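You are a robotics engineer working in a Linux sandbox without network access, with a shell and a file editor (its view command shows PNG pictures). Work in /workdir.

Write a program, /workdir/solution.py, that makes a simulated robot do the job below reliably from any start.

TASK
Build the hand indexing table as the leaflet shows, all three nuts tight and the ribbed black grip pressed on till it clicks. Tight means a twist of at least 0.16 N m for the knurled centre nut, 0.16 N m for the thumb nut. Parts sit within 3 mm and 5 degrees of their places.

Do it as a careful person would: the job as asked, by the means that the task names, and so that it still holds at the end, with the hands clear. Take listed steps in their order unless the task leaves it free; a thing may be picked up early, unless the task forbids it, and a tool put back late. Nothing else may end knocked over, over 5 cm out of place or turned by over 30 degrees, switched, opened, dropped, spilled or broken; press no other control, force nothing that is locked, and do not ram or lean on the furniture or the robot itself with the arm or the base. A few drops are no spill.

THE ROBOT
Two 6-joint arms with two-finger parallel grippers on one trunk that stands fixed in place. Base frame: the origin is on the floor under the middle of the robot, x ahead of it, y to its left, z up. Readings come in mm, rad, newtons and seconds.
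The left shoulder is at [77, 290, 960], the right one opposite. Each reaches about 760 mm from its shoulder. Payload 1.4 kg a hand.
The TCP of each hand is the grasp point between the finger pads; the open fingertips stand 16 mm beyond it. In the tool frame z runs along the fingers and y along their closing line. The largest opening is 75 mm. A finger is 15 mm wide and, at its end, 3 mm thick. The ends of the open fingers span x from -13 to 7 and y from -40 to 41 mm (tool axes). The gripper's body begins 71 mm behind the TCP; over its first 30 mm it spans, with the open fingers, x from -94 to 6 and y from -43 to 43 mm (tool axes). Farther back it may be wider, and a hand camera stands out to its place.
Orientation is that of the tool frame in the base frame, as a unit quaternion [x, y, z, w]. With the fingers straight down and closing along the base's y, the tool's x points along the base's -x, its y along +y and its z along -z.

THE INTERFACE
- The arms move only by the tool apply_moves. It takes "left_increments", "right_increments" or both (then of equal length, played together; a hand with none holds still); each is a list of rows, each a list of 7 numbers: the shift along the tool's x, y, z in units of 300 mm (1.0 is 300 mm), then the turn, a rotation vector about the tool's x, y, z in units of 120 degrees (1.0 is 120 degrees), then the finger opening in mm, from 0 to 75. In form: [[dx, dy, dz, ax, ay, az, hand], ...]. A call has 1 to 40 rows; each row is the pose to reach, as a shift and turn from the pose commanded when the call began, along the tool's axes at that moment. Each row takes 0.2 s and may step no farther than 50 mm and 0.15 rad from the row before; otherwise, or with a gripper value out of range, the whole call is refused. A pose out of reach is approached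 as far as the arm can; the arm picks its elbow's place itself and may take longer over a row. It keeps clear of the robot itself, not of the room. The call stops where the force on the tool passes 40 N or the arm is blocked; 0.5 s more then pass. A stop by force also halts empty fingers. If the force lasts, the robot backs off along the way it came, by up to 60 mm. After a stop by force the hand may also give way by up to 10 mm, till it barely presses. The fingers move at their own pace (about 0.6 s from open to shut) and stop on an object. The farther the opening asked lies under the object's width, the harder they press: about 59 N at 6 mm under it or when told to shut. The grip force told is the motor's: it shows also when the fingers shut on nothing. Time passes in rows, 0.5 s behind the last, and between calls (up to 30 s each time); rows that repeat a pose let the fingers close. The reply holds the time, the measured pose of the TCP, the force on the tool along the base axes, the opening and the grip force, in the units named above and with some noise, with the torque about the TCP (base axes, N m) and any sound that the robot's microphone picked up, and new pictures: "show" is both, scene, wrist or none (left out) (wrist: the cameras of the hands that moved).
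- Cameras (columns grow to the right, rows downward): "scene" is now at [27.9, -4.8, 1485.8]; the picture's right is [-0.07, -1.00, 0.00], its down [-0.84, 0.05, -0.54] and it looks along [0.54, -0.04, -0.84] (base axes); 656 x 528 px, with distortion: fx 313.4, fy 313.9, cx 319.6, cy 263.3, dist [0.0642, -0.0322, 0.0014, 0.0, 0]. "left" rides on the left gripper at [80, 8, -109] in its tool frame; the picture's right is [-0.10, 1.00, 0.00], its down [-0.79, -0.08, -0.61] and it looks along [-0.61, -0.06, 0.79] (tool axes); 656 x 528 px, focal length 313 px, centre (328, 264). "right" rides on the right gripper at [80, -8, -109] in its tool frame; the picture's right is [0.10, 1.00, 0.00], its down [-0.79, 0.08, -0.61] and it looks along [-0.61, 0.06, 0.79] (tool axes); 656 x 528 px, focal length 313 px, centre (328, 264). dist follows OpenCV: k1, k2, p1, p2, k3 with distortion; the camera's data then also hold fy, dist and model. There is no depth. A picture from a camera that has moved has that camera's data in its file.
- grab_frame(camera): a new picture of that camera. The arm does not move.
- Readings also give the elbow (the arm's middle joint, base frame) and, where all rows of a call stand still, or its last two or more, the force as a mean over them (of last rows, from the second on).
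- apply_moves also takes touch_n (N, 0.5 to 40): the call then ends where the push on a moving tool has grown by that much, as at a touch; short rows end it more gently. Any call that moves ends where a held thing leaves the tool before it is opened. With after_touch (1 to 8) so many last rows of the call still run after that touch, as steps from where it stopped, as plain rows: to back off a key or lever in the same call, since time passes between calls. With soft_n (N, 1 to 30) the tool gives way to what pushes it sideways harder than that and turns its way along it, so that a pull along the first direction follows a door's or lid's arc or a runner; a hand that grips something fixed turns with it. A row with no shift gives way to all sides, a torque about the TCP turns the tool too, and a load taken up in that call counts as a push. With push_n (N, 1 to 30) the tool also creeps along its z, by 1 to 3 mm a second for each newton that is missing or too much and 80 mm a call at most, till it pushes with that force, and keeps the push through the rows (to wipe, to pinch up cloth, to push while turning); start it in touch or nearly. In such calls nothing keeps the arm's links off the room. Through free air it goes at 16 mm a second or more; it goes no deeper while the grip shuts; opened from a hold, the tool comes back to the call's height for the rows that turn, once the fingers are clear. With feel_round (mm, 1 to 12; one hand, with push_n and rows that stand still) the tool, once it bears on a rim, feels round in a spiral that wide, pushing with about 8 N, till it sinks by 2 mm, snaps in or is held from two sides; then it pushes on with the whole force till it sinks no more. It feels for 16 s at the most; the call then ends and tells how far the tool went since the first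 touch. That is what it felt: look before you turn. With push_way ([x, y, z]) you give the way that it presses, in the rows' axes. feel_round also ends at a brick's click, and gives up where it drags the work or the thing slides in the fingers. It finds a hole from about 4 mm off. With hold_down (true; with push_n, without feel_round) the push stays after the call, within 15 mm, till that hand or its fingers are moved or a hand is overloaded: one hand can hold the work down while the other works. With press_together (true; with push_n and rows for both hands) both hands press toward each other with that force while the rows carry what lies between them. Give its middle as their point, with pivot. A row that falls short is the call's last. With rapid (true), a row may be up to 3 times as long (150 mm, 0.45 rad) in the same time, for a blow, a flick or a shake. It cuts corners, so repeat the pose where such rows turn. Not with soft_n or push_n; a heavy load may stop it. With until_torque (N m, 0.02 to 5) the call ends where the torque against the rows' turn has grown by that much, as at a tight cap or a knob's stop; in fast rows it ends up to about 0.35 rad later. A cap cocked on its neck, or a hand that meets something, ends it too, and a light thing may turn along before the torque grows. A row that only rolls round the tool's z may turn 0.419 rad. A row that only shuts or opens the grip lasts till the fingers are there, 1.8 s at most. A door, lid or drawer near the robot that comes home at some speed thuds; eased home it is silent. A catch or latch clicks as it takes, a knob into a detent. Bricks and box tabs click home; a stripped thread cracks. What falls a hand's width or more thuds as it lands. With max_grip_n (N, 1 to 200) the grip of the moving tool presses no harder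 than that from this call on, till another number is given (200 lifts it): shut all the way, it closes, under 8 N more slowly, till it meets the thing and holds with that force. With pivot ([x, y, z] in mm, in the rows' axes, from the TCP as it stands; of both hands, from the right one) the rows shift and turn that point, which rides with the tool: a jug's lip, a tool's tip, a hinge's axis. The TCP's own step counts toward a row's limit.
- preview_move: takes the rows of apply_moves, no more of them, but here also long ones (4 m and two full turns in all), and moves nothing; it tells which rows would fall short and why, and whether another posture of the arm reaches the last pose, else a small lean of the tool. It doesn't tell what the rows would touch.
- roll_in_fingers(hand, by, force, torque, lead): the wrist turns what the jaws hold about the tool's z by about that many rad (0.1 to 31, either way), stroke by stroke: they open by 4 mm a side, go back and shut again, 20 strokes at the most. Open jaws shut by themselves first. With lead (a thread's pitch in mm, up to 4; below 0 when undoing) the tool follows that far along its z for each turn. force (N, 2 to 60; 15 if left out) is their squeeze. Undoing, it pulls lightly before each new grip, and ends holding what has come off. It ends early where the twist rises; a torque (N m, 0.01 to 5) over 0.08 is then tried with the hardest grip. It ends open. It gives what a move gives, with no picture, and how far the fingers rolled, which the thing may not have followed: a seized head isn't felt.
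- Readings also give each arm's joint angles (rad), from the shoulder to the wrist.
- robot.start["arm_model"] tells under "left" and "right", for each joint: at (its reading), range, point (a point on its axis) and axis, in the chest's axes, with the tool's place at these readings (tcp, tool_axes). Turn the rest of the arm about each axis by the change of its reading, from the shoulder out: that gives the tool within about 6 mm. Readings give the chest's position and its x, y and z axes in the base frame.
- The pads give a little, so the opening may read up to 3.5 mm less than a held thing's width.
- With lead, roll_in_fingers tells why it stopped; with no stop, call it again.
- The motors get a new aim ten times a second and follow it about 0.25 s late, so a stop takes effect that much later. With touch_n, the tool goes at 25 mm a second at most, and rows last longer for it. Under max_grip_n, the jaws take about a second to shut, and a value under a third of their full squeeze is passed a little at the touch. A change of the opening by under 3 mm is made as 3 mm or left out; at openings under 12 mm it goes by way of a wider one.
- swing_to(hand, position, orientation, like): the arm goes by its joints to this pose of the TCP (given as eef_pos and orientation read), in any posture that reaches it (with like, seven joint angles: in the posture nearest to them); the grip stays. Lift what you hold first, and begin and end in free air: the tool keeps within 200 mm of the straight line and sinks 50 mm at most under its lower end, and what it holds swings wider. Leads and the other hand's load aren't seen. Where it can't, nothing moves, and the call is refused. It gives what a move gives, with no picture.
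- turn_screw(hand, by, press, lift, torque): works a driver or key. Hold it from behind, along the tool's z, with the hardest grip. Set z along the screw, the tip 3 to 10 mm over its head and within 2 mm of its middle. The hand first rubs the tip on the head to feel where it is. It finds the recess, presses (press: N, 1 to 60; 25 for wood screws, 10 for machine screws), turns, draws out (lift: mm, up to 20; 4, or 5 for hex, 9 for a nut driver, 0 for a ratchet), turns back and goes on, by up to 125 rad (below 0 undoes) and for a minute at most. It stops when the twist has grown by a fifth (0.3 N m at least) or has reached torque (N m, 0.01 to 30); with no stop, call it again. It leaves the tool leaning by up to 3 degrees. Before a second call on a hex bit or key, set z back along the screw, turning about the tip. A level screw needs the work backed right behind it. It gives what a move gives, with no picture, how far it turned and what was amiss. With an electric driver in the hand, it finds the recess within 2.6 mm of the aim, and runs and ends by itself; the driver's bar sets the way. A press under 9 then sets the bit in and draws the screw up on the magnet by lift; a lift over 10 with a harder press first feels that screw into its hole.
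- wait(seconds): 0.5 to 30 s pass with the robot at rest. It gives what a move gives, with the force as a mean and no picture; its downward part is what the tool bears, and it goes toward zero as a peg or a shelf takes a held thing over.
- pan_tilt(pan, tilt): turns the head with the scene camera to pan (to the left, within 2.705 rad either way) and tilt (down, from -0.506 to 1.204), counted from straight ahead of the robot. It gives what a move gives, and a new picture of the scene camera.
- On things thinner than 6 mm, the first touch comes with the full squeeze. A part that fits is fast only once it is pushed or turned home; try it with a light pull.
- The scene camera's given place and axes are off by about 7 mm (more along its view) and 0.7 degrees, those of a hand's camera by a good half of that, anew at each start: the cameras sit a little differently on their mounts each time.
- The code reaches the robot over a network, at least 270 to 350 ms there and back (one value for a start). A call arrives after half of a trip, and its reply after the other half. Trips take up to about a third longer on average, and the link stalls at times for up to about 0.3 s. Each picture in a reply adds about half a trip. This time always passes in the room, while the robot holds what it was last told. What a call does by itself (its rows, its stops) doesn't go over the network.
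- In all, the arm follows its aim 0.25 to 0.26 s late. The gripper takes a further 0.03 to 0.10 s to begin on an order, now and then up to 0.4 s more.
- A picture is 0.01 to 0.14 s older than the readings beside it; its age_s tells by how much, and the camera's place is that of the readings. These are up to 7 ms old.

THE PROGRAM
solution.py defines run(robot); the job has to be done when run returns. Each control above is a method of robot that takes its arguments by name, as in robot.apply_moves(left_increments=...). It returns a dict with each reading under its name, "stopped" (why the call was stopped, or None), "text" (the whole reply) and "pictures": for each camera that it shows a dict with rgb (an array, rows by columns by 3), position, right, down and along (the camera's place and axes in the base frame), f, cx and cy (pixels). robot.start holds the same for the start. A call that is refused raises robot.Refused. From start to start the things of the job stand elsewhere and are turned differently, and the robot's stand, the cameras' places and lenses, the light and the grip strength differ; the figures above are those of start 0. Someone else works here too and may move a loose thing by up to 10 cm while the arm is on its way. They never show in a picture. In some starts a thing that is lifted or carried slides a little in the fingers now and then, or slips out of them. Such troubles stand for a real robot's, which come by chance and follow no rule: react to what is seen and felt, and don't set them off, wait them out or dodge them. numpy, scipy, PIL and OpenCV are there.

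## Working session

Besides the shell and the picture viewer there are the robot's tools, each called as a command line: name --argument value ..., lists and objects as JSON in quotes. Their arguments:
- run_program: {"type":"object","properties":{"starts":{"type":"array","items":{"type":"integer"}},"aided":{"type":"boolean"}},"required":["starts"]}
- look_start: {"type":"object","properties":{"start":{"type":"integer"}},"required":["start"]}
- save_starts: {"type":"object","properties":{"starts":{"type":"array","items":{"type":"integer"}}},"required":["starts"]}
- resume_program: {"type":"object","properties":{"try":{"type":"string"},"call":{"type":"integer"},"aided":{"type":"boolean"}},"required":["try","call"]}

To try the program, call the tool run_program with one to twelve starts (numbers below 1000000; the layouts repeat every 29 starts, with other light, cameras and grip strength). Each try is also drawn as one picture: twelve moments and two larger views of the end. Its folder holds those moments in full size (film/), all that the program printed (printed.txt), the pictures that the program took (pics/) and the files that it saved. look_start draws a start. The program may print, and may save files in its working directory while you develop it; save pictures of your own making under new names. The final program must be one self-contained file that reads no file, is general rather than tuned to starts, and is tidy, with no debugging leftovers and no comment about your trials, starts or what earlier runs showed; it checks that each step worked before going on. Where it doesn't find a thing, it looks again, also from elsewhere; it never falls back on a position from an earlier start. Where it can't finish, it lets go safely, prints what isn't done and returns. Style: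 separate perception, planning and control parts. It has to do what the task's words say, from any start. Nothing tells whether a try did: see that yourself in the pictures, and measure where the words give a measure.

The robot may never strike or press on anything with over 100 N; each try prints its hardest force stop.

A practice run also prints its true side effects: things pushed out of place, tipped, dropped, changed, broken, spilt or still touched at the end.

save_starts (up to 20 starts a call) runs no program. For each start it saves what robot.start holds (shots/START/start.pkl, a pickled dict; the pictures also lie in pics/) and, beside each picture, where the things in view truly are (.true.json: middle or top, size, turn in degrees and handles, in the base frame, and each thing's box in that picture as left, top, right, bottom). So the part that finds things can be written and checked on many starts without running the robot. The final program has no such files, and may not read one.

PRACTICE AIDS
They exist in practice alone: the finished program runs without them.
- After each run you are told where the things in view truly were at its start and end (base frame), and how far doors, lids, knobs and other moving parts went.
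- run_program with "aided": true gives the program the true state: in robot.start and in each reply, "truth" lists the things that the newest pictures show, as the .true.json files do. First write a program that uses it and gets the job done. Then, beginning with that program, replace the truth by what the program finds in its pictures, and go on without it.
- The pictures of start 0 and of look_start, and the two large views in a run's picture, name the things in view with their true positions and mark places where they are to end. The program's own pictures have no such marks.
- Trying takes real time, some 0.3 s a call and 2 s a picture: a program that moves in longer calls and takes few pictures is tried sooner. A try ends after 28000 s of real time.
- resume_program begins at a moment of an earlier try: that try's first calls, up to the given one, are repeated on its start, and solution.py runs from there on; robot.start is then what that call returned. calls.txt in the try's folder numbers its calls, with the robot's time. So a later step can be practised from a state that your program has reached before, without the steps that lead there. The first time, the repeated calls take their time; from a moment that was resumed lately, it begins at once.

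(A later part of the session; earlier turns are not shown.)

```bash
cd /workdir && cat src/g_planning.py; cat dbg.py
```

```text
# ======================================================================================
# Planning: grasps that work at both ends, places to set things down, and free paths
# ======================================================================================

# A stance is a tool pose, the free way out of it, the fingers' opening there and the room they have.
Stance = namedtuple("Stance", "T back opening room", defaults=[0])
Transfer = namedtuple("Transfer", "cost part arm pick grasp place goal final", defaults=[False])  # final: to a seat
Drag = namedtuple("Drag", "cost part arm pick by leaving")
SLACK = 0.035
JOINT_LEVERS = np.array([550, 550, 420, 260, 200, 110])  # mm that the hand may move for a rad of each joint
LIFTS = (0, 35, 70, 120, 180)
AMPLE = 6  # mm of room round the fingers
HANDY = np.array([380, 0])  # the place on the bench that both arms reach best
LEEWAY = 38  # mm that a thing which is no part of the table may be shifted
TIP_TURNS = np.array([leaning(lean) @ rot(X * side * DEG) @ rot(Z * roll * DEG)
                      for lean in range(-20, 66, 5) for side in (-25, 0, 25) for roll in range(-105, 106, 15)])


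def top_of(shape, T, point):
    """The highest place of a body that the fingertips meet when they come down over a point."""
    above, back = np.r_[point[:2], BENCH + 200], inv(T)
    rays = np.array([0 * X, X, -X, Y, -Y]) * 6.5 - 190 * Z
    depth = shape.cast(carry(back, above), rays @ back[:3, :3].T)[0].min()
    return above - 190 * min(depth, 1.05) * Z


def screwed(poses, degrees):
    """For every 15 of so many degrees, the poses after that much of a clockwise turn."""
    angles = np.arange(15, degrees + 1, 15) * DEG
    return poses @ spin(Z, -angles)[:, None] if degrees else np.zeros((0, *poses.shape))


class Planner:
    """Plans for one arm among given bodies."""

    def __init__(self, arm, bodies):
        self.arm, self.model = arm, arm.model
        self.bodies = list(bodies) + [(PLATFORM, self.model.frame(self.model.x))]

    def clearance(self, T, opening, load=None, also=(), enough=15.0, skim=False):
        """The least gap round the hand; load is a body in the tool's frame that rides along. To skim is to mind the
        bench only where it would be touched."""
        pieces = [(finger_shape(round(opening)), T, 0), (WRIST, T, 6)] + ([(load[0], T @ load[1], 0)] if load else [])
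        least = enough
        for shape, place, margin in pieces:
            height = carry(place, shape.corners)[:, 2].min() - BENCH - margin
            least = least if skim and height > 1.5 else min(least, height)
            for other, where in self.bodies + list(also):
                if least > 0:
                    least = min(least, gap(shape, place, other, where, least + margin) - margin)
        return least

    def strain(self, T):
        """A cost for tool poses that grows near the joints' limits, infinite beyond them."""
        q = self.model.joints(T)
        slack = self.model.chain.slack(q)
        cost = 0.04 / np.maximum(slack, 0.01) + 0.05 * q[..., 5] ** 2 + 0.3 * (q[..., 4] - np.pi / 2) ** 2
        return np.where(slack > SLACK, cost, np.inf)

    def ranked(self, *stages):
        """The indices and costs of the moves whose tool poses are in reach at all stages."""
        cost = np.max([self.strain(tools) for tools in stages], axis=0)
        return [(k, cost[k]) for k in np.argsort(cost) if np.isfinite(cost[k])]

    def detour(self, tools):
        """A cost for the tool poses other than that which the hand already hovers for."""
        if self.arm.over is None:
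            return np.ones(len(tools))
        offsets = inv(self.arm.over) @ tools
        near = (np.linalg.norm(offsets[:, :3, 3], axis=1) < 15) & (np.trace(offsets, axis1=1, axis2=2) > 3.92)
        return 1.0 - near

    def stance(self, T, openings, margin, body=None):
        """The roomiest way for the hand in and out at a pose round a body; None where it hasn't the margin. With
        each opening goes the room that is enough for it."""
        also, best = [body] if body else [], Stance(T, None, None, margin)
        for opening, enough in openings:
            there = self.clearance(T, opening, enough=enough, skim=True) if enough > best.room else margin
            if there <= best.room or self.clearance(T, opening, also=also, enough=1) < min(margin, 0.5):
                continue
            for back in (-T[:3, 2], unit(Z - T[:3, 2]), Z):
                room = there if there > best.room and np.isfinite(self.strain(shifted(T, 70 * back))) else margin
                for distance in (8, 18, 32, 50, 70):
                    if room > best.room:
                        room = self.clearance(shifted(T, distance * back), opening, None, also, room + 1, True)
                        room = min(room, there)
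                best = Stance(T, back, opening, room) if room > best.room else best
        return best if best.opening is not None else None

    def pick_stance(self, kind, place, grasp, T):
        openings = [(min(75, grasp.width + extra), enough) for extra, enough in ((20, AMPLE), (14, 5.5), (10, 4.5))]
        stance = self.stance(T, openings, 2.0, (kind.shape, place))
        if stance and all(self.clearance(shifted(T, Z * d), grasp.width, enough=3) > 2 for d in (12, 25)):
            return stance
        return None

    def can_take(self, part, room=0):
        """Whether there is any grasp for a part as it lies that leaves the fingers some room."""
        grasps, same = part.holds()
        for grasp in sorted(grasps, key=lambda grasp: grasp.cost):
            tools = part.T @ same @ grasp.T
            for k, _ in self.ranked(tools, shifted(tools, 25 * Z)):
                stance = self.pick_stance(part.kind, part.T, grasp, tools[k])
                if stance and stance.room > room:
                    return True
        return False

    def place_stance(self, kind, goal, grasp, travel, turned=()):
        """The stance for leaving a part at goal, coming along -travel; turned are tool poses that follow."""
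        T = goal @ grasp.T
        stance = self.stance(T, [(grasp.width + 8, 1.6), (grasp.width + 5.5, 1.3)], 1.0, (kind.shape, goal))
        if (stance and all(self.clearance(shifted(T, travel * s), grasp.width, enough=2) > 1 for s in (0.3, 0.65, 1))
                and all(self.clearance(P, grasp.width + 8, enough=3) > 2 for P in turned)):
            return stance
        return None

    def transfer(self, part, place, goals, travel, turn=0.0, best=None):
        """The cheapest way to take a part at place to one of the goals, entering along -travel and then turning it
        clockwise; best is the plan to beat."""
        kind, (grasps, same), turned, options = part.kind, part.holds(), screwed(goals, turn), []
        for g, grasp in enumerate(grasps):
            own, tools = grasp.cost + part.mishaps[self.arm.side] + part.mishaps[grasp], place @ same @ grasp.T
            detours = self.detour(tools)
            for k, pick_cost in self.ranked(tools, shifted(tools, 25 * Z)) if not best or own < best.cost else ():
                hold = same[k] @ grasp.T
                for n, cost in self.ranked(goals @ hold, shifted(goals @ hold, travel), *turned[2::3] @ hold):
                    options.append((own + pick_cost + detours[k] + cost, g, k, n))
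        picks, places = {}, {}
        for cost, g, k, n in sorted(options):
            if best and cost >= best.cost:
                break
            grasp, hold = grasps[g], same[k] @ grasps[g].T
            key = (g, (goals[n] @ hold + 0.01).round(1).tobytes())
            if picks.get((g, k), True) and key not in places:
                places[key] = self.place_stance(kind, goals[n] @ same[k], grasp, travel, turned[:, n] @ hold)
            if places.get(key) and (g, k) not in picks:
                picks[g, k] = self.pick_stance(kind, place, grasp, place @ hold)
            if places.get(key) and picks[g, k]:
                cost += 0.7 * (AMPLE - picks[g, k].room)
                if not best or cost < best.cost:
                    best = Transfer(cost, part, self.arm, picks[g, k], grasp, places[key], goals[n])
        return best

    def tip(self, part, place, spot, best=None):
        """The cheapest way to take an overturned part at place and set it on a spot, tipped by a right angle."""
        for grasp, tipped in part.rest.tippings:
            tools, goals = place @ part.rest.same @ grasp.T, pose(spot * [1, 1, 0]) @ turns(Z, 10) @ tipped
            detours, own = self.detour(tools), part.mishaps[self.arm.side] + part.mishaps[grasp]
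            picks = sorted((cost + detours[k], k) for k, cost in self.ranked(tools, shifted(tools, 25 * Z)))
            picks = ((cost, self.pick_stance(part.kind, place, grasp, tools[k])) for cost, k in picks)
            ends = ((cost, self.place_stance(part.kind, goals[n], grasp, 30 * Z), goals[n])
                    for n, cost in self.ranked(goals @ grasp.T, shifted(goals @ grasp.T, 30 * Z)))
            pick = next((pick for pick in picks if pick[1] and pick[1].room > 3), None)
            end = pick and next((end for end in ends if end[1]), None)
            if end and (not best or own + pick[0] + end[0] < best.cost):
                best = Transfer(own + pick[0] + end[0], part, self.arm, pick[1], grasp, *end[1:])
        return best

    def drag(self, part, point, moves, best=None):
        """The cheapest way to draw a part by one of some (cost, shift) moves, with the shut fingertips on a point."""
        turns = rot(Z * self.azimuth(point)) @ TIP_TURNS
        tips = np.c_[-np.tanh(6 * turns[:, 2, :2]) * [6.25, 2.8], np.full(len(turns), 15.5)]
        tools = np.array([pose(point - R @ tip, R) for R, tip in zip(turns, tips)])
        own = 2 * (np.arccos(np.clip(-turns[:, 2, 2], -1, 1)) / 0.7) ** 2 + self.detour(tools)
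        options = [(move_cost + own[k] + cost, k, m) for m, (move_cost, by) in enumerate(moves)
                   for k, cost in self.ranked(tools, shifted(tools, by), shifted(tools, 20 * Z))]
        stances = {}
        for cost, k, m in sorted(options):
            if best and cost >= best.cost:
                break
            if k not in stances:
                clear = self.clearance(shifted(tools[k], 2 * Z), 0, also=[(part.shape, part.T)], enough=1) > 0
                stances[k] = clear and self.stance(tools[k], [(0, 8)], 3.0)
            stance, by = stances[k], moves[m][1]
            if stance and all(self.clearance(shifted(stance.T, share * by), 0, enough=9, skim=True) > stance.room - 1
                              for share in (1, 0.5, 0.25, 0.75)):
                cost += 0.6 * (8 - stance.room)
                leaving = self.stance(shifted(stance.T, by + 8 * Z), [(0, 4)], 3.0)
                if leaving and (not best or cost < best.cost):
                    best = Drag(cost, part, self.arm, stance, by, leaving)
        return best

    def free(self, postures, opening, load, margin):
        """Whether the hand keeps margin(tool pose) on the joints' straight ways through some postures."""
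        for q_from, q_to in zip(postures, postures[1:]):
            count = 2 + int(np.abs(q_to - q_from) @ JOINT_LEVERS / 14)
            for T in self.model.tool(np.linspace(q_from, q_to, count)[1:]):
                least = margin(T)
                if self.clearance(T, opening, load, enough=max(least, 0) + 1) <= least:
                    return False
        return True

    def raised(self, q, height):
        """The joints with the hand lifted by about height, and drawn in where reach demands it."""
        T = self.model.tool(q)
        inward = unit((self.model.chain.points[0] - T[:3, 3]) * [1, 1, 0])
        for share in (0, 0.3, 0.6, 1):
            higher = self.model.joints(shifted(T, height * (Z + share * inward)))
            if self.model.chain.slack(higher) > 0:
                return higher
        return q - np.array([0, height / 450, 0, 0, 0, 0])

    def route(self, q_from, q_to, opening, load=None):
        """Joint waypoints of the lowest free way between two postures, or None. Away from its ends it keeps the more
        room the farther the load sticks out, since that may swing."""
        def margin(T):
            return min(wanted, *(room + growth * np.linalg.norm((T - end)[:2, 3]) for end, room in zip(ends, rooms)))

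        wanted = max(12, 0.25 * np.linalg.norm(carry(load[1], load[0].corners), axis=1).max()) if load else 12
        ends = self.model.tool(np.array([q_from, q_to]))
        rooms = [self.clearance(T, opening, load, enough=wanted + 2) - 2 for T in ends]
        for growth in (0.2, 0):
            for first, second in sorted(((a, b) for a in LIFTS for b in LIFTS), key=sum):
                postures = [self.raised(q, lift) for q, lift in ((q_from, first), (q_to, second)) if lift]
                if self.free([q_from, *postures, q_to], opening, load, margin):
                    return [*postures, q_to]
            wanted = 8
        return None

    def lead_in(self, T, opening, load):
        """A tool pose a little off T from which a load has a free straight way to it."""
        def room(by):
            return min(self.clearance(shifted(T, share * by), opening, load, enough=3) for share in (0.33, 0.66, 1))

        for length in (25, 16, 8):
            ways = length * np.array([Z, unit(Z - T[:3, 2]), -T[:3, 2]])
            best = max((by for by in ways if np.isfinite(self.strain(shifted(T, by)))), key=room, default=None)
            if best is not None and room(best) > 0.5:
                return shifted(T, best)
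        return shifted(T, 3 * Z)

    def azimuth(self, point):
        outward = point - self.model.chain.points[0]
        return np.arctan2(outward[1], outward[0])

    def outlook(self, target, distance, yaw, lean):
        """The tool pose whose camera looks at a point; yaw and lean count from the arm's own plane."""
        R = rot(Z * self.azimuth(target)) @ leaning(lean) @ rot(-Z * yaw * DEG)
        return pose(target - R @ (self.model.mount()[:3, 3] + distance * unit(np.array([-0.3, 0, 0.95]))), R)

    def stroke(self, T, centre, opening):
        """The tool poses of a long free clockwise turn about the vertical through centre, and where T is in it."""
        tools = spin(Z, np.arange(24, -25, -1) * 7.5 * DEG, centre) @ T
        strain = np.r_[np.maximum(self.strain(tools), self.strain(shifted(tools, 10 * Z))), np.inf]
        ends = [24, 24]
        while ends[1] - ends[0] < 26 and np.isfinite(strain[24]):
            side = int(strain[ends[1] + 1] < strain[ends[0] - 1])
            k = ends[side] + 2 * side - 1
            if not np.isfinite(strain[k]):
                break
            if self.clearance(tools[k], opening) < 1:
                strain[k] = np.inf
            else:
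                ends[side] = k
        return tools[ends[0]:ends[1] + 1], 24 - ends[0]


class Strategist:
    """Chooses which of some arms does a thing and how, by a detour where there is no direct way."""
< truncated lines 262-267 >
...d.bodies(part)) for arm in self.arms]

    def transfer(self, part, place, goals, travel, turn=0.0, best=None):
        for planner in self.planners(part):
            best = planner.transfer(part, place, goals, travel, turn, best)
        return best

    def seats(self, part):
        """The poses in which a part may be fitted, the way back from them, and the degrees that it is then turned."""
        kind = part.kind
        goals = np.vstack([seat @ kind.alike for seat in self.world.open_seats(part)])
        return goals, -kind.way * (kind.entry + 5), 90 * bool(kind.squeeze)

    def to_seat(self, part, place, best=None):
        return self.transfer(part, place, *self.seats(part), best)

    def amend(self, plan):
        """The plan with a goal and a stance that suit how the part now sits in the fingers, or None."""
        planner, load = Planner(plan.arm, self.world.bodies(plan.part)), plan.arm.load
        (goals, travel, turn), grasp = self.seats(plan.part), Grasp(inv(load.T), plan.grasp.width, 0)
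        tools, turned = goals @ grasp.T, screwed(goals, turn) @ grasp.T
        for n, _ in planner.ranked(tools, shifted(tools, travel), *turned[2::3]):
            stance = planner.place_stance(plan.part.kind, goals[n], grasp, travel, turned[:, n])
            if stance:
                return plan._replace(place=stance, goal=goals[n])
        return None

    def spots(self, part):
        """Free places on the bench for a part, the handiest first."""
        places = self.world.base[:3, 3] + np.mgrid[-230:61:20, -300:301:20, 0:1].reshape(3, -1).T
        room = np.min([shape.distance(carry(inv(T), places + 8 * Z))
                       for shape, T in self.world.bodies(part) + self.world.needed(STEPS)], axis=0)
        room = np.minimum(room, places[:, 0] - self.world.base[0, 3] + APRON)
        room -= np.linalg.norm(part.kind.shape.corners - part.kind.shape.middle, axis=1).max()
        cost = np.linalg.norm(places[:, :2] - HANDY, axis=1) / 120 - np.minimum(room, 50) / 15
        cost[(room < 15) | (places[:, 0] < 290)] = np.inf
        while np.isfinite(cost.min()):
            place = places[cost.argmin()]
            yield place
            cost[np.linalg.norm(places - place, axis=1) < 70] = np.inf

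    def to_upright(self, part, place):
        """A way to tip an overturned part at a place towards its usual rest."""
        best = None
        for spot in islice(self.spots(part), 3):
            for planner in self.planners(part) if best is None else ():
                best = planner.tip(part, place, spot, best)
        return best

    def set_aside(self, part):
        """A way to bring a part to a place from which it can be set upright, or be fitted when its turn comes."""
        if not any(planner.can_take(part) for planner in self.planners(part)):
            return None
        onward = self.to_upright if part.overturned else Strategist(self.world.foreseen(part.kind), self.arms).to_seat
        for spot in islice(self.spots(part), 4):
            stops = [flat(*spot[:2], 0, yaw) @ part.rest.T for yaw in np.arange(0, part.rest.yaws[1] + 0.1, 0.52)]
            suits = np.array([bool(onward(part, stop)) for stop in stops])
            surely = suits & np.roll(suits, 1) & np.roll(suits, -1)
            for chosen in (surely, suits & ~surely):
                goals = [stop @ part.holds()[1] for stop in compress(stops, chosen)]
                plan = goals and self.transfer(part, part.T, np.vstack(goals), 30 * Z)
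                if plan:
                    return plan
        return None

    def slides(self, part):
        """The (cost, shift) of the straight ways along which a part can slide without tipping or meeting a thing."""
        def gaps(T, bodies):
            return np.array([gap(part.shape, T, *body, 45) for body in bodies])

        def awkwardness(T):
            tight = gaps(T, needed).min()
            return (np.linalg.norm(T[:2, 3] - HANDY) / 120 + 3 * np.exp(-gaps(T, bodies) / 15).sum()
                    + 3 * np.exp(-tight / 15) + 6 * (tight < AMPLE))

        bodies, needed, moves = self.world.bodies(part), self.world.needed(STEPS), []
        turn = rot(Z * heading(part.T @ inv(part.rest.T)))
        size = np.ptp(carry(part.rest.T, part.shape.corners), axis=0)
        height = top_of(part.shape, level(part.T, part.rest.T), part.middle)[2] - BENCH
        longest = 110 if part.kind.seats and not part.in_holder else LEEWAY - part.dragged
        least, now = np.minimum(gaps(part.T, bodies) - 0.5, 5), awkwardness(part.T)
        for way in turns(Z, 15)[:, :3, 0]:
            if np.all(0.5 * height * np.abs(way[:2]) <= size[:2] / 2 - 2.9):
                for length in (length for length in (6, 13, 24, 36, 48, 62, 76, 92, 108) if length <= longest):
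                    T = shifted(part.T, length * turn @ way)
                    if (gaps(T, bodies) < least).any():
                        break
                    moves.append((awkwardness(T) - now + length / 200, length * turn @ way))
        return [move for move in moves if move[0] < 0 and np.linalg.norm(move[1]) > 12]

    def drag(self, part):
        """A way to draw a part to a handier place, by its middle or, if it is long, by its leading end."""
        moves, best, size = self.slides(part), None, part.shape.size
        end = 0.27 * size.max() * part.T[:3, size.argmax()]
        for offset in (0 * end, end, -end) if size.max() > 2 * np.median(size) else (0 * end,):
            leading = [(cost + offset.any(), by) for cost, by in moves if by @ offset >= 0]
            for planner in self.planners(part):
                best = planner.drag(part, top_of(part.shape, part.T, part.middle + offset), leading, best)
        return best

    def relocate(self, part):
        plan = self.set_aside(part) if part.kind.seats else None
        return plan if plan and plan.pick.room > 3.5 else self.drag(part) or plan

    def detours(self, parts):
        """Plans, or None, that set one of some parts upright, bring it elsewhere, or clear the bench round it."""
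        for part in parts:
            if not part.overturned or part.rest.tippings:
                yield (part.overturned and self.to_upright(part, part.T)) or self.relocate(part)
        gaps = {other: min(gap(part.shape, part.T, other.shape, other.T, 45) for part in parts)
                for other in self.world.parts if other.loose and other not in parts}
        yield from (self.relocate(other) for other in sorted(gaps, key=gaps.get) if gaps[other] < 45)

    def fetch(self, parts):
        """The best way to bring one of some like parts to a seat, or else to a place from which that can be done."""
        best = None
        for part in parts:
            best = best if part.overturned else self.to_seat(part, part.T, best)
        if best is None:
            return next(filter(None, self.detours(parts)), None)
        awkward = not best.part.in_holder and (best.pick.room < 3 or best.part.mishaps.total() >= 2)
        return (awkward and self.drag(best.part)) or best._replace(final=True)

    def in_the_way(self, kind):
        """The loose things that lie where the parts of a kind have to pass."""
        return [part for part in self.world.parts if part.loose and part.kind is not kind
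                and any(gap(part.shape, part.T, *body) < 4 for body in self.world.needed([kind]))]

    def hemmed_in(self, part):
        """Whether the steps before a part's own will make it hard to take."""
        earlier = self.world.needed(STEPS[:STEPS.index(part.kind)])
        if part.in_holder or not any(gap(part.shape, part.T, *body, 150) < 150 for body in earlier):
            return False
        later = Strategist(self.world.foreseen(part.kind), self.arms)
        return not any(planner.can_take(part, 4.4) for planner in later.planners(part))

    def laying(self, arm):
        """A stance in which an arm can lay its load on the bench, or let go of it just above."""
        part, load = arm.load.part, arm.load
        planner = Planner(arm, self.world.bodies(part))
        upright = min((set_down(part.kind.shape, load.lay @ same[:3, :3]) @ inv(load.first) for same in part.kind.same),
                      key=lambda T: T[2, 2])
        for height, spot in product((0, 4, 8), self.spots(part)):
            tools = pose([*spot[:2], height]) @ turns(Z, 15) @ upright
            for n, _ in planner.ranked(tools, shifted(tools, 30 * Z)):
                stance = planner.stance(tools[n], [(min(75, load.width + 12), 4)], 1.0)
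                if stance:
                    return stance
        return None

    def screwing(self, part):
        """The arm, the grasp's width and the tool poses of the best stroke for a part on its stud."""
        best, centre = (-np.inf, None), part.seat[:3, 3]
        for planner in self.planners(part):
            for grasp in part.kind.grasps:
                T = flat(*(centre + 2 * Z), planner.azimuth(centre)) @ grasp.T
                if (27 - 3 * grasp.cost > best[0] and np.isfinite(planner.strain(shifted(T, 50 * Z)))
                        and planner.clearance(T, grasp.width + 10) > 1):
                    tools, _ = planner.stroke(T, centre, grasp.width + 10)
                    merit = len(tools) - 3 * grasp.cost - 2 * part.mishaps[planner.arm.side]
                    if len(tools) > 5 and merit > best[0]:
                        best = merit, (planner.arm, grasp.width, tools)
        return best[1]

    def viewpoints(self, target, yaw, distance):
        """Arms and free tool poses from which their cameras look at a point, the best first."""
        views = [(planner.strain(T) + (lean / 30) ** 2, planner, T) for planner in self.planners()
                 for lean in range(-10, 60, 10) for T in [planner.outlook(target, distance, yaw, lean)]]
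        return ((planner.arm, T) for cost, planner, T in sorted(views, key=lambda view: view[0])
                if np.isfinite(cost) and planner.clearance(T, 75) > 12)


# ---------------- development only ----------------
import pickle as _pk, time as _tm, os as _os
np.set_printoptions(suppress=True,precision=2,linewidth=200)
_LOG=open('log.txt','a');_FITS=[];_N=[0];_REP=[]
def log(*a):
    print(f'[{_N[0]}]',*a,file=_LOG,flush=True)
_name={id(BASE):'base',id(LEAFLET):'leaflet'}
KINDS=STEPS+[GEAR,CRADLE,STAND]
for _k in KINDS:
    _name[id(_k.shape)]=_k.name
    if _k.holder: _name[id(_k.nested)]=_k.name+'+'
def _draw(view,items,size=420):
    pts=[view.project(carry(T,visible_edges(view,s,T,o)[:,:3])) for s,T,o in items]
    al=np.vstack(pts)
    if len(al): c=(al.max(0)+al.min(0))/2;r=int(np.ptp(al,axis=0).max()/2+25)
    else: c=view.centre;r=328
    k=size/(2*r);M=np.array([[-k,0,size/2+k*c[0]],[0,-k,size/2+k*c[1]]])
    im=cv2.warpAffine((255*(view.rgb[:,:,::-1]/255)**.8).astype(np.uint8),M,(size,size),flags=cv2.INTER_CUBIC)
    for p,col in zip(pts,[(255,0,255),(255,255,0),(0,0,255),(255,0,0)]*5):
        for q in p@M[:,:2].T+M[:,2]: cv2.circle(im,tuple((q*16).astype(int).tolist()),11,col,-1,cv2.LINE_AA,4)
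    return im
_locate=locate;_seen=[]
def locate(view,shape,guess,cov,others=(),reach=12):
    f=_locate(view,shape,guess,cov,others,reach);_seen.append((f,shape,guess,others));return f
def _wrap_eye(name):
    orig=getattr(Eye,name)
    def w(self,*a,**k):
        _seen.clear();t=_tm.process_time();before=self.camera.copy();r=orig(self,*a,**k)
        if _seen:
            f,sh,g,o=max(_seen,key=lambda e:e[0].support*(e[0].count>30))
            if f.count:
                log(name,self.arm.side,_name.get(id(sh)),'ok' if r is not None and r is not False else 'NO','sup',np.array([e[0].support for e in _seen]),'n',f.count,'d',to_twist(inv(g)@f.T)*[1,1,1,57,57,57],'cam moved',(self.camera-before)[:3,3],'%.1fs'%(_tm.process_time()-t))
                im=_draw(self.view,[(sh,f.T,o)]);cv2.putText(im,f'{_N[0]} {name[4:]} {f.support:.2f}',(3,14),0,.5,(0,0,255),1);cv2.imwrite(f'o{_N[0]:04d}_{name[4:]}.jpg',im)
                _FITS.append(dict(others=[(_name[id(a)],b) for a,b in o if id(a) in _name],n=_N[0],what=name,side=self.arm.side,name=_name.get(id(sh)),T=f.T,support=f.support,cam=self.camera,q=self.q,width=self.arm.width,mount=self.model.mount(),ok=r is not None and r is not False))
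        return r
    setattr(Eye,name,w)
for _n in [n for n in dir(Eye) if n.startswith('see_') and n!='see_around']: _wrap_eye(_n)
class _Spy:
    def __init__(s,r): s.r=r;s.start=r.start;s.Refused=r.Refused
    def __getattr__(s,n):
        f=getattr(s.r,n)
        def w(**k):
            rep=f(**k)
            if n!='preview_move': _N[0]+=1
            _REP.append((n,k,{a:(b if a!='pictures' else {c:{x:y for x,y in p.items() if x!='rgb'} for c,p in b.items()}) for a,b in rep.items()}))
            odd={a:b for a,b in rep.items() if b is not None and not a.startswith(('left_','right_','chest','head','left joints','right joints')) and a not in('text','time','pictures','taken','stops so far') and not a.startswith('stopped in')}
            if odd: log(n,odd)
            return rep
        return w
def snapshot(J,tag,*more):
    r=J.robot
    class P(_pk.Pickler):
        def persistent_id(s,o):
            if o is r: return ('r',0)
            if isinstance(o,Kind): return ('k',o.name)
            if isinstance(o,Rest): return ('s',o.kind.name,o.kind.rests.index(o))
            if isinstance(o,type) and o.__name__ in globals() and o.__module__==Arm.__module__: return ('c',o.__name__)
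    P(open(f'snap{_N[0]}.pkl','wb')).dump((J,_N[0],more));log('snapshot',tag)
def restore(path,robot):
    class U(_pk.Unpickler):
        def persistent_load(s,p):
            if p[0]=='r': return robot
            if p[0]=='c': return globals()[p[1]]
            k=[k for k in KINDS if k.name==p[1]][0];return k if p[0]=='k' else k.rests[p[2]] if p[0]=='s' else None if p[0]=='g' else k.holder.shape
    J,_N[0],more=U(open(path,'rb')).load()
    return (J,*more)
def finish():
    _pk.dump((_FITS,_REP),open('dbg.pkl','wb'))
def state(arm,seated,tag):
    log(tag,'pos',(arm.T-seated)[:3,3],'tilt',rotvec(arm.T[:3,:3]@seated[:3,:3].T)/DEG,'F',arm.reply[arm.side+'_wrist_force'],'w',arm.width)
_settle=Arm.settle
def _s(self,T,opening=None):
    _settle(self,T,opening);q=self.model.joints(T)
    a=self.chain.torques(self.q,self.point,-Z)/STIFFNESS/FRICTION
    log('  settle',self.side[0],'err',(self.T-T)[:3,3].round(1),'extra weight %.2f'%(a@((self.q-q)/FRICTION)/(a@a)),'w',self.width)
Arm.settle=_s

SETBACKS=(Trouble,)
_run=run
def run(robot):
    robot=_Spy(robot)
    try:
        if RESUME:
            J,=restore(RESUME,robot);Job.__init__=lambda self,r:self.__dict__.update(J.__dict__)
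        _run(robot)
    except Exception:
        import traceback;print(traceback.format_exc()[-500:]);log(traceback.format_exc()[-700:])
    finish()
_ready=Job.get_ready
def _r(self):
    if not RESUME: _ready(self);snapshot(self,'ready')
Job.get_ready=_r
_stand=Job.stand_by
Job.stand_by=lambda self: None if RESUME else _stand(self)
```

```bash
cd /workdir && grep -n "log(\|snapshot\|open(\|pickle" solution.py; head -40 solution.py; python3 -c "import solution; print('ok')"
```

```text
413:        r, g, b = cv2.split(np.log(cv2.GaussianBlur(self.rgb.astype(np.float32), (0, 0), 0.6) + 8))
415:        blown = ramp(np.minimum(r, g), np.log(240), np.log(255))
416:        lit = (g > min(np.log(50), np.median(g))) & (blown == 0)
424:        clipped = ramp(r, np.log(240), np.log(255))
from collections import Counter, namedtuple
from contextlib import contextmanager, suppress
from copy import copy
from dataclasses import dataclass, field
from functools import cached_property, lru_cache
from itertools import compress, islice, product

import cv2
import numpy as np
from scipy.spatial import ConvexHull
from scipy.spatial.transform import Rotation

DEG = np.pi / 180
X, Y, Z = np.eye(3)


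# ======================================================================================
# Geometry: poses are 4 x 4 matrices in mm; a twist is [shift, rotation vector]
# ======================================================================================

def unit(v):
    return v / np.maximum(np.linalg.norm(v, axis=-1, keepdims=True), 1e-12)


def rot(vector):
    vector = np.asarray(vector, float)
    return Rotation.from_rotvec(vector.reshape(-1, 3)).as_matrix().reshape(vector.shape + (3,))


def rotvec(R):
    return Rotation.from_matrix(R).as_rotvec()


def pose(p=(0, 0, 0), R=None):
    T = np.eye(4)
    T[:3, 3] = p
    if R is not None:
        T[:3, :3] = R
    return T

ok
```

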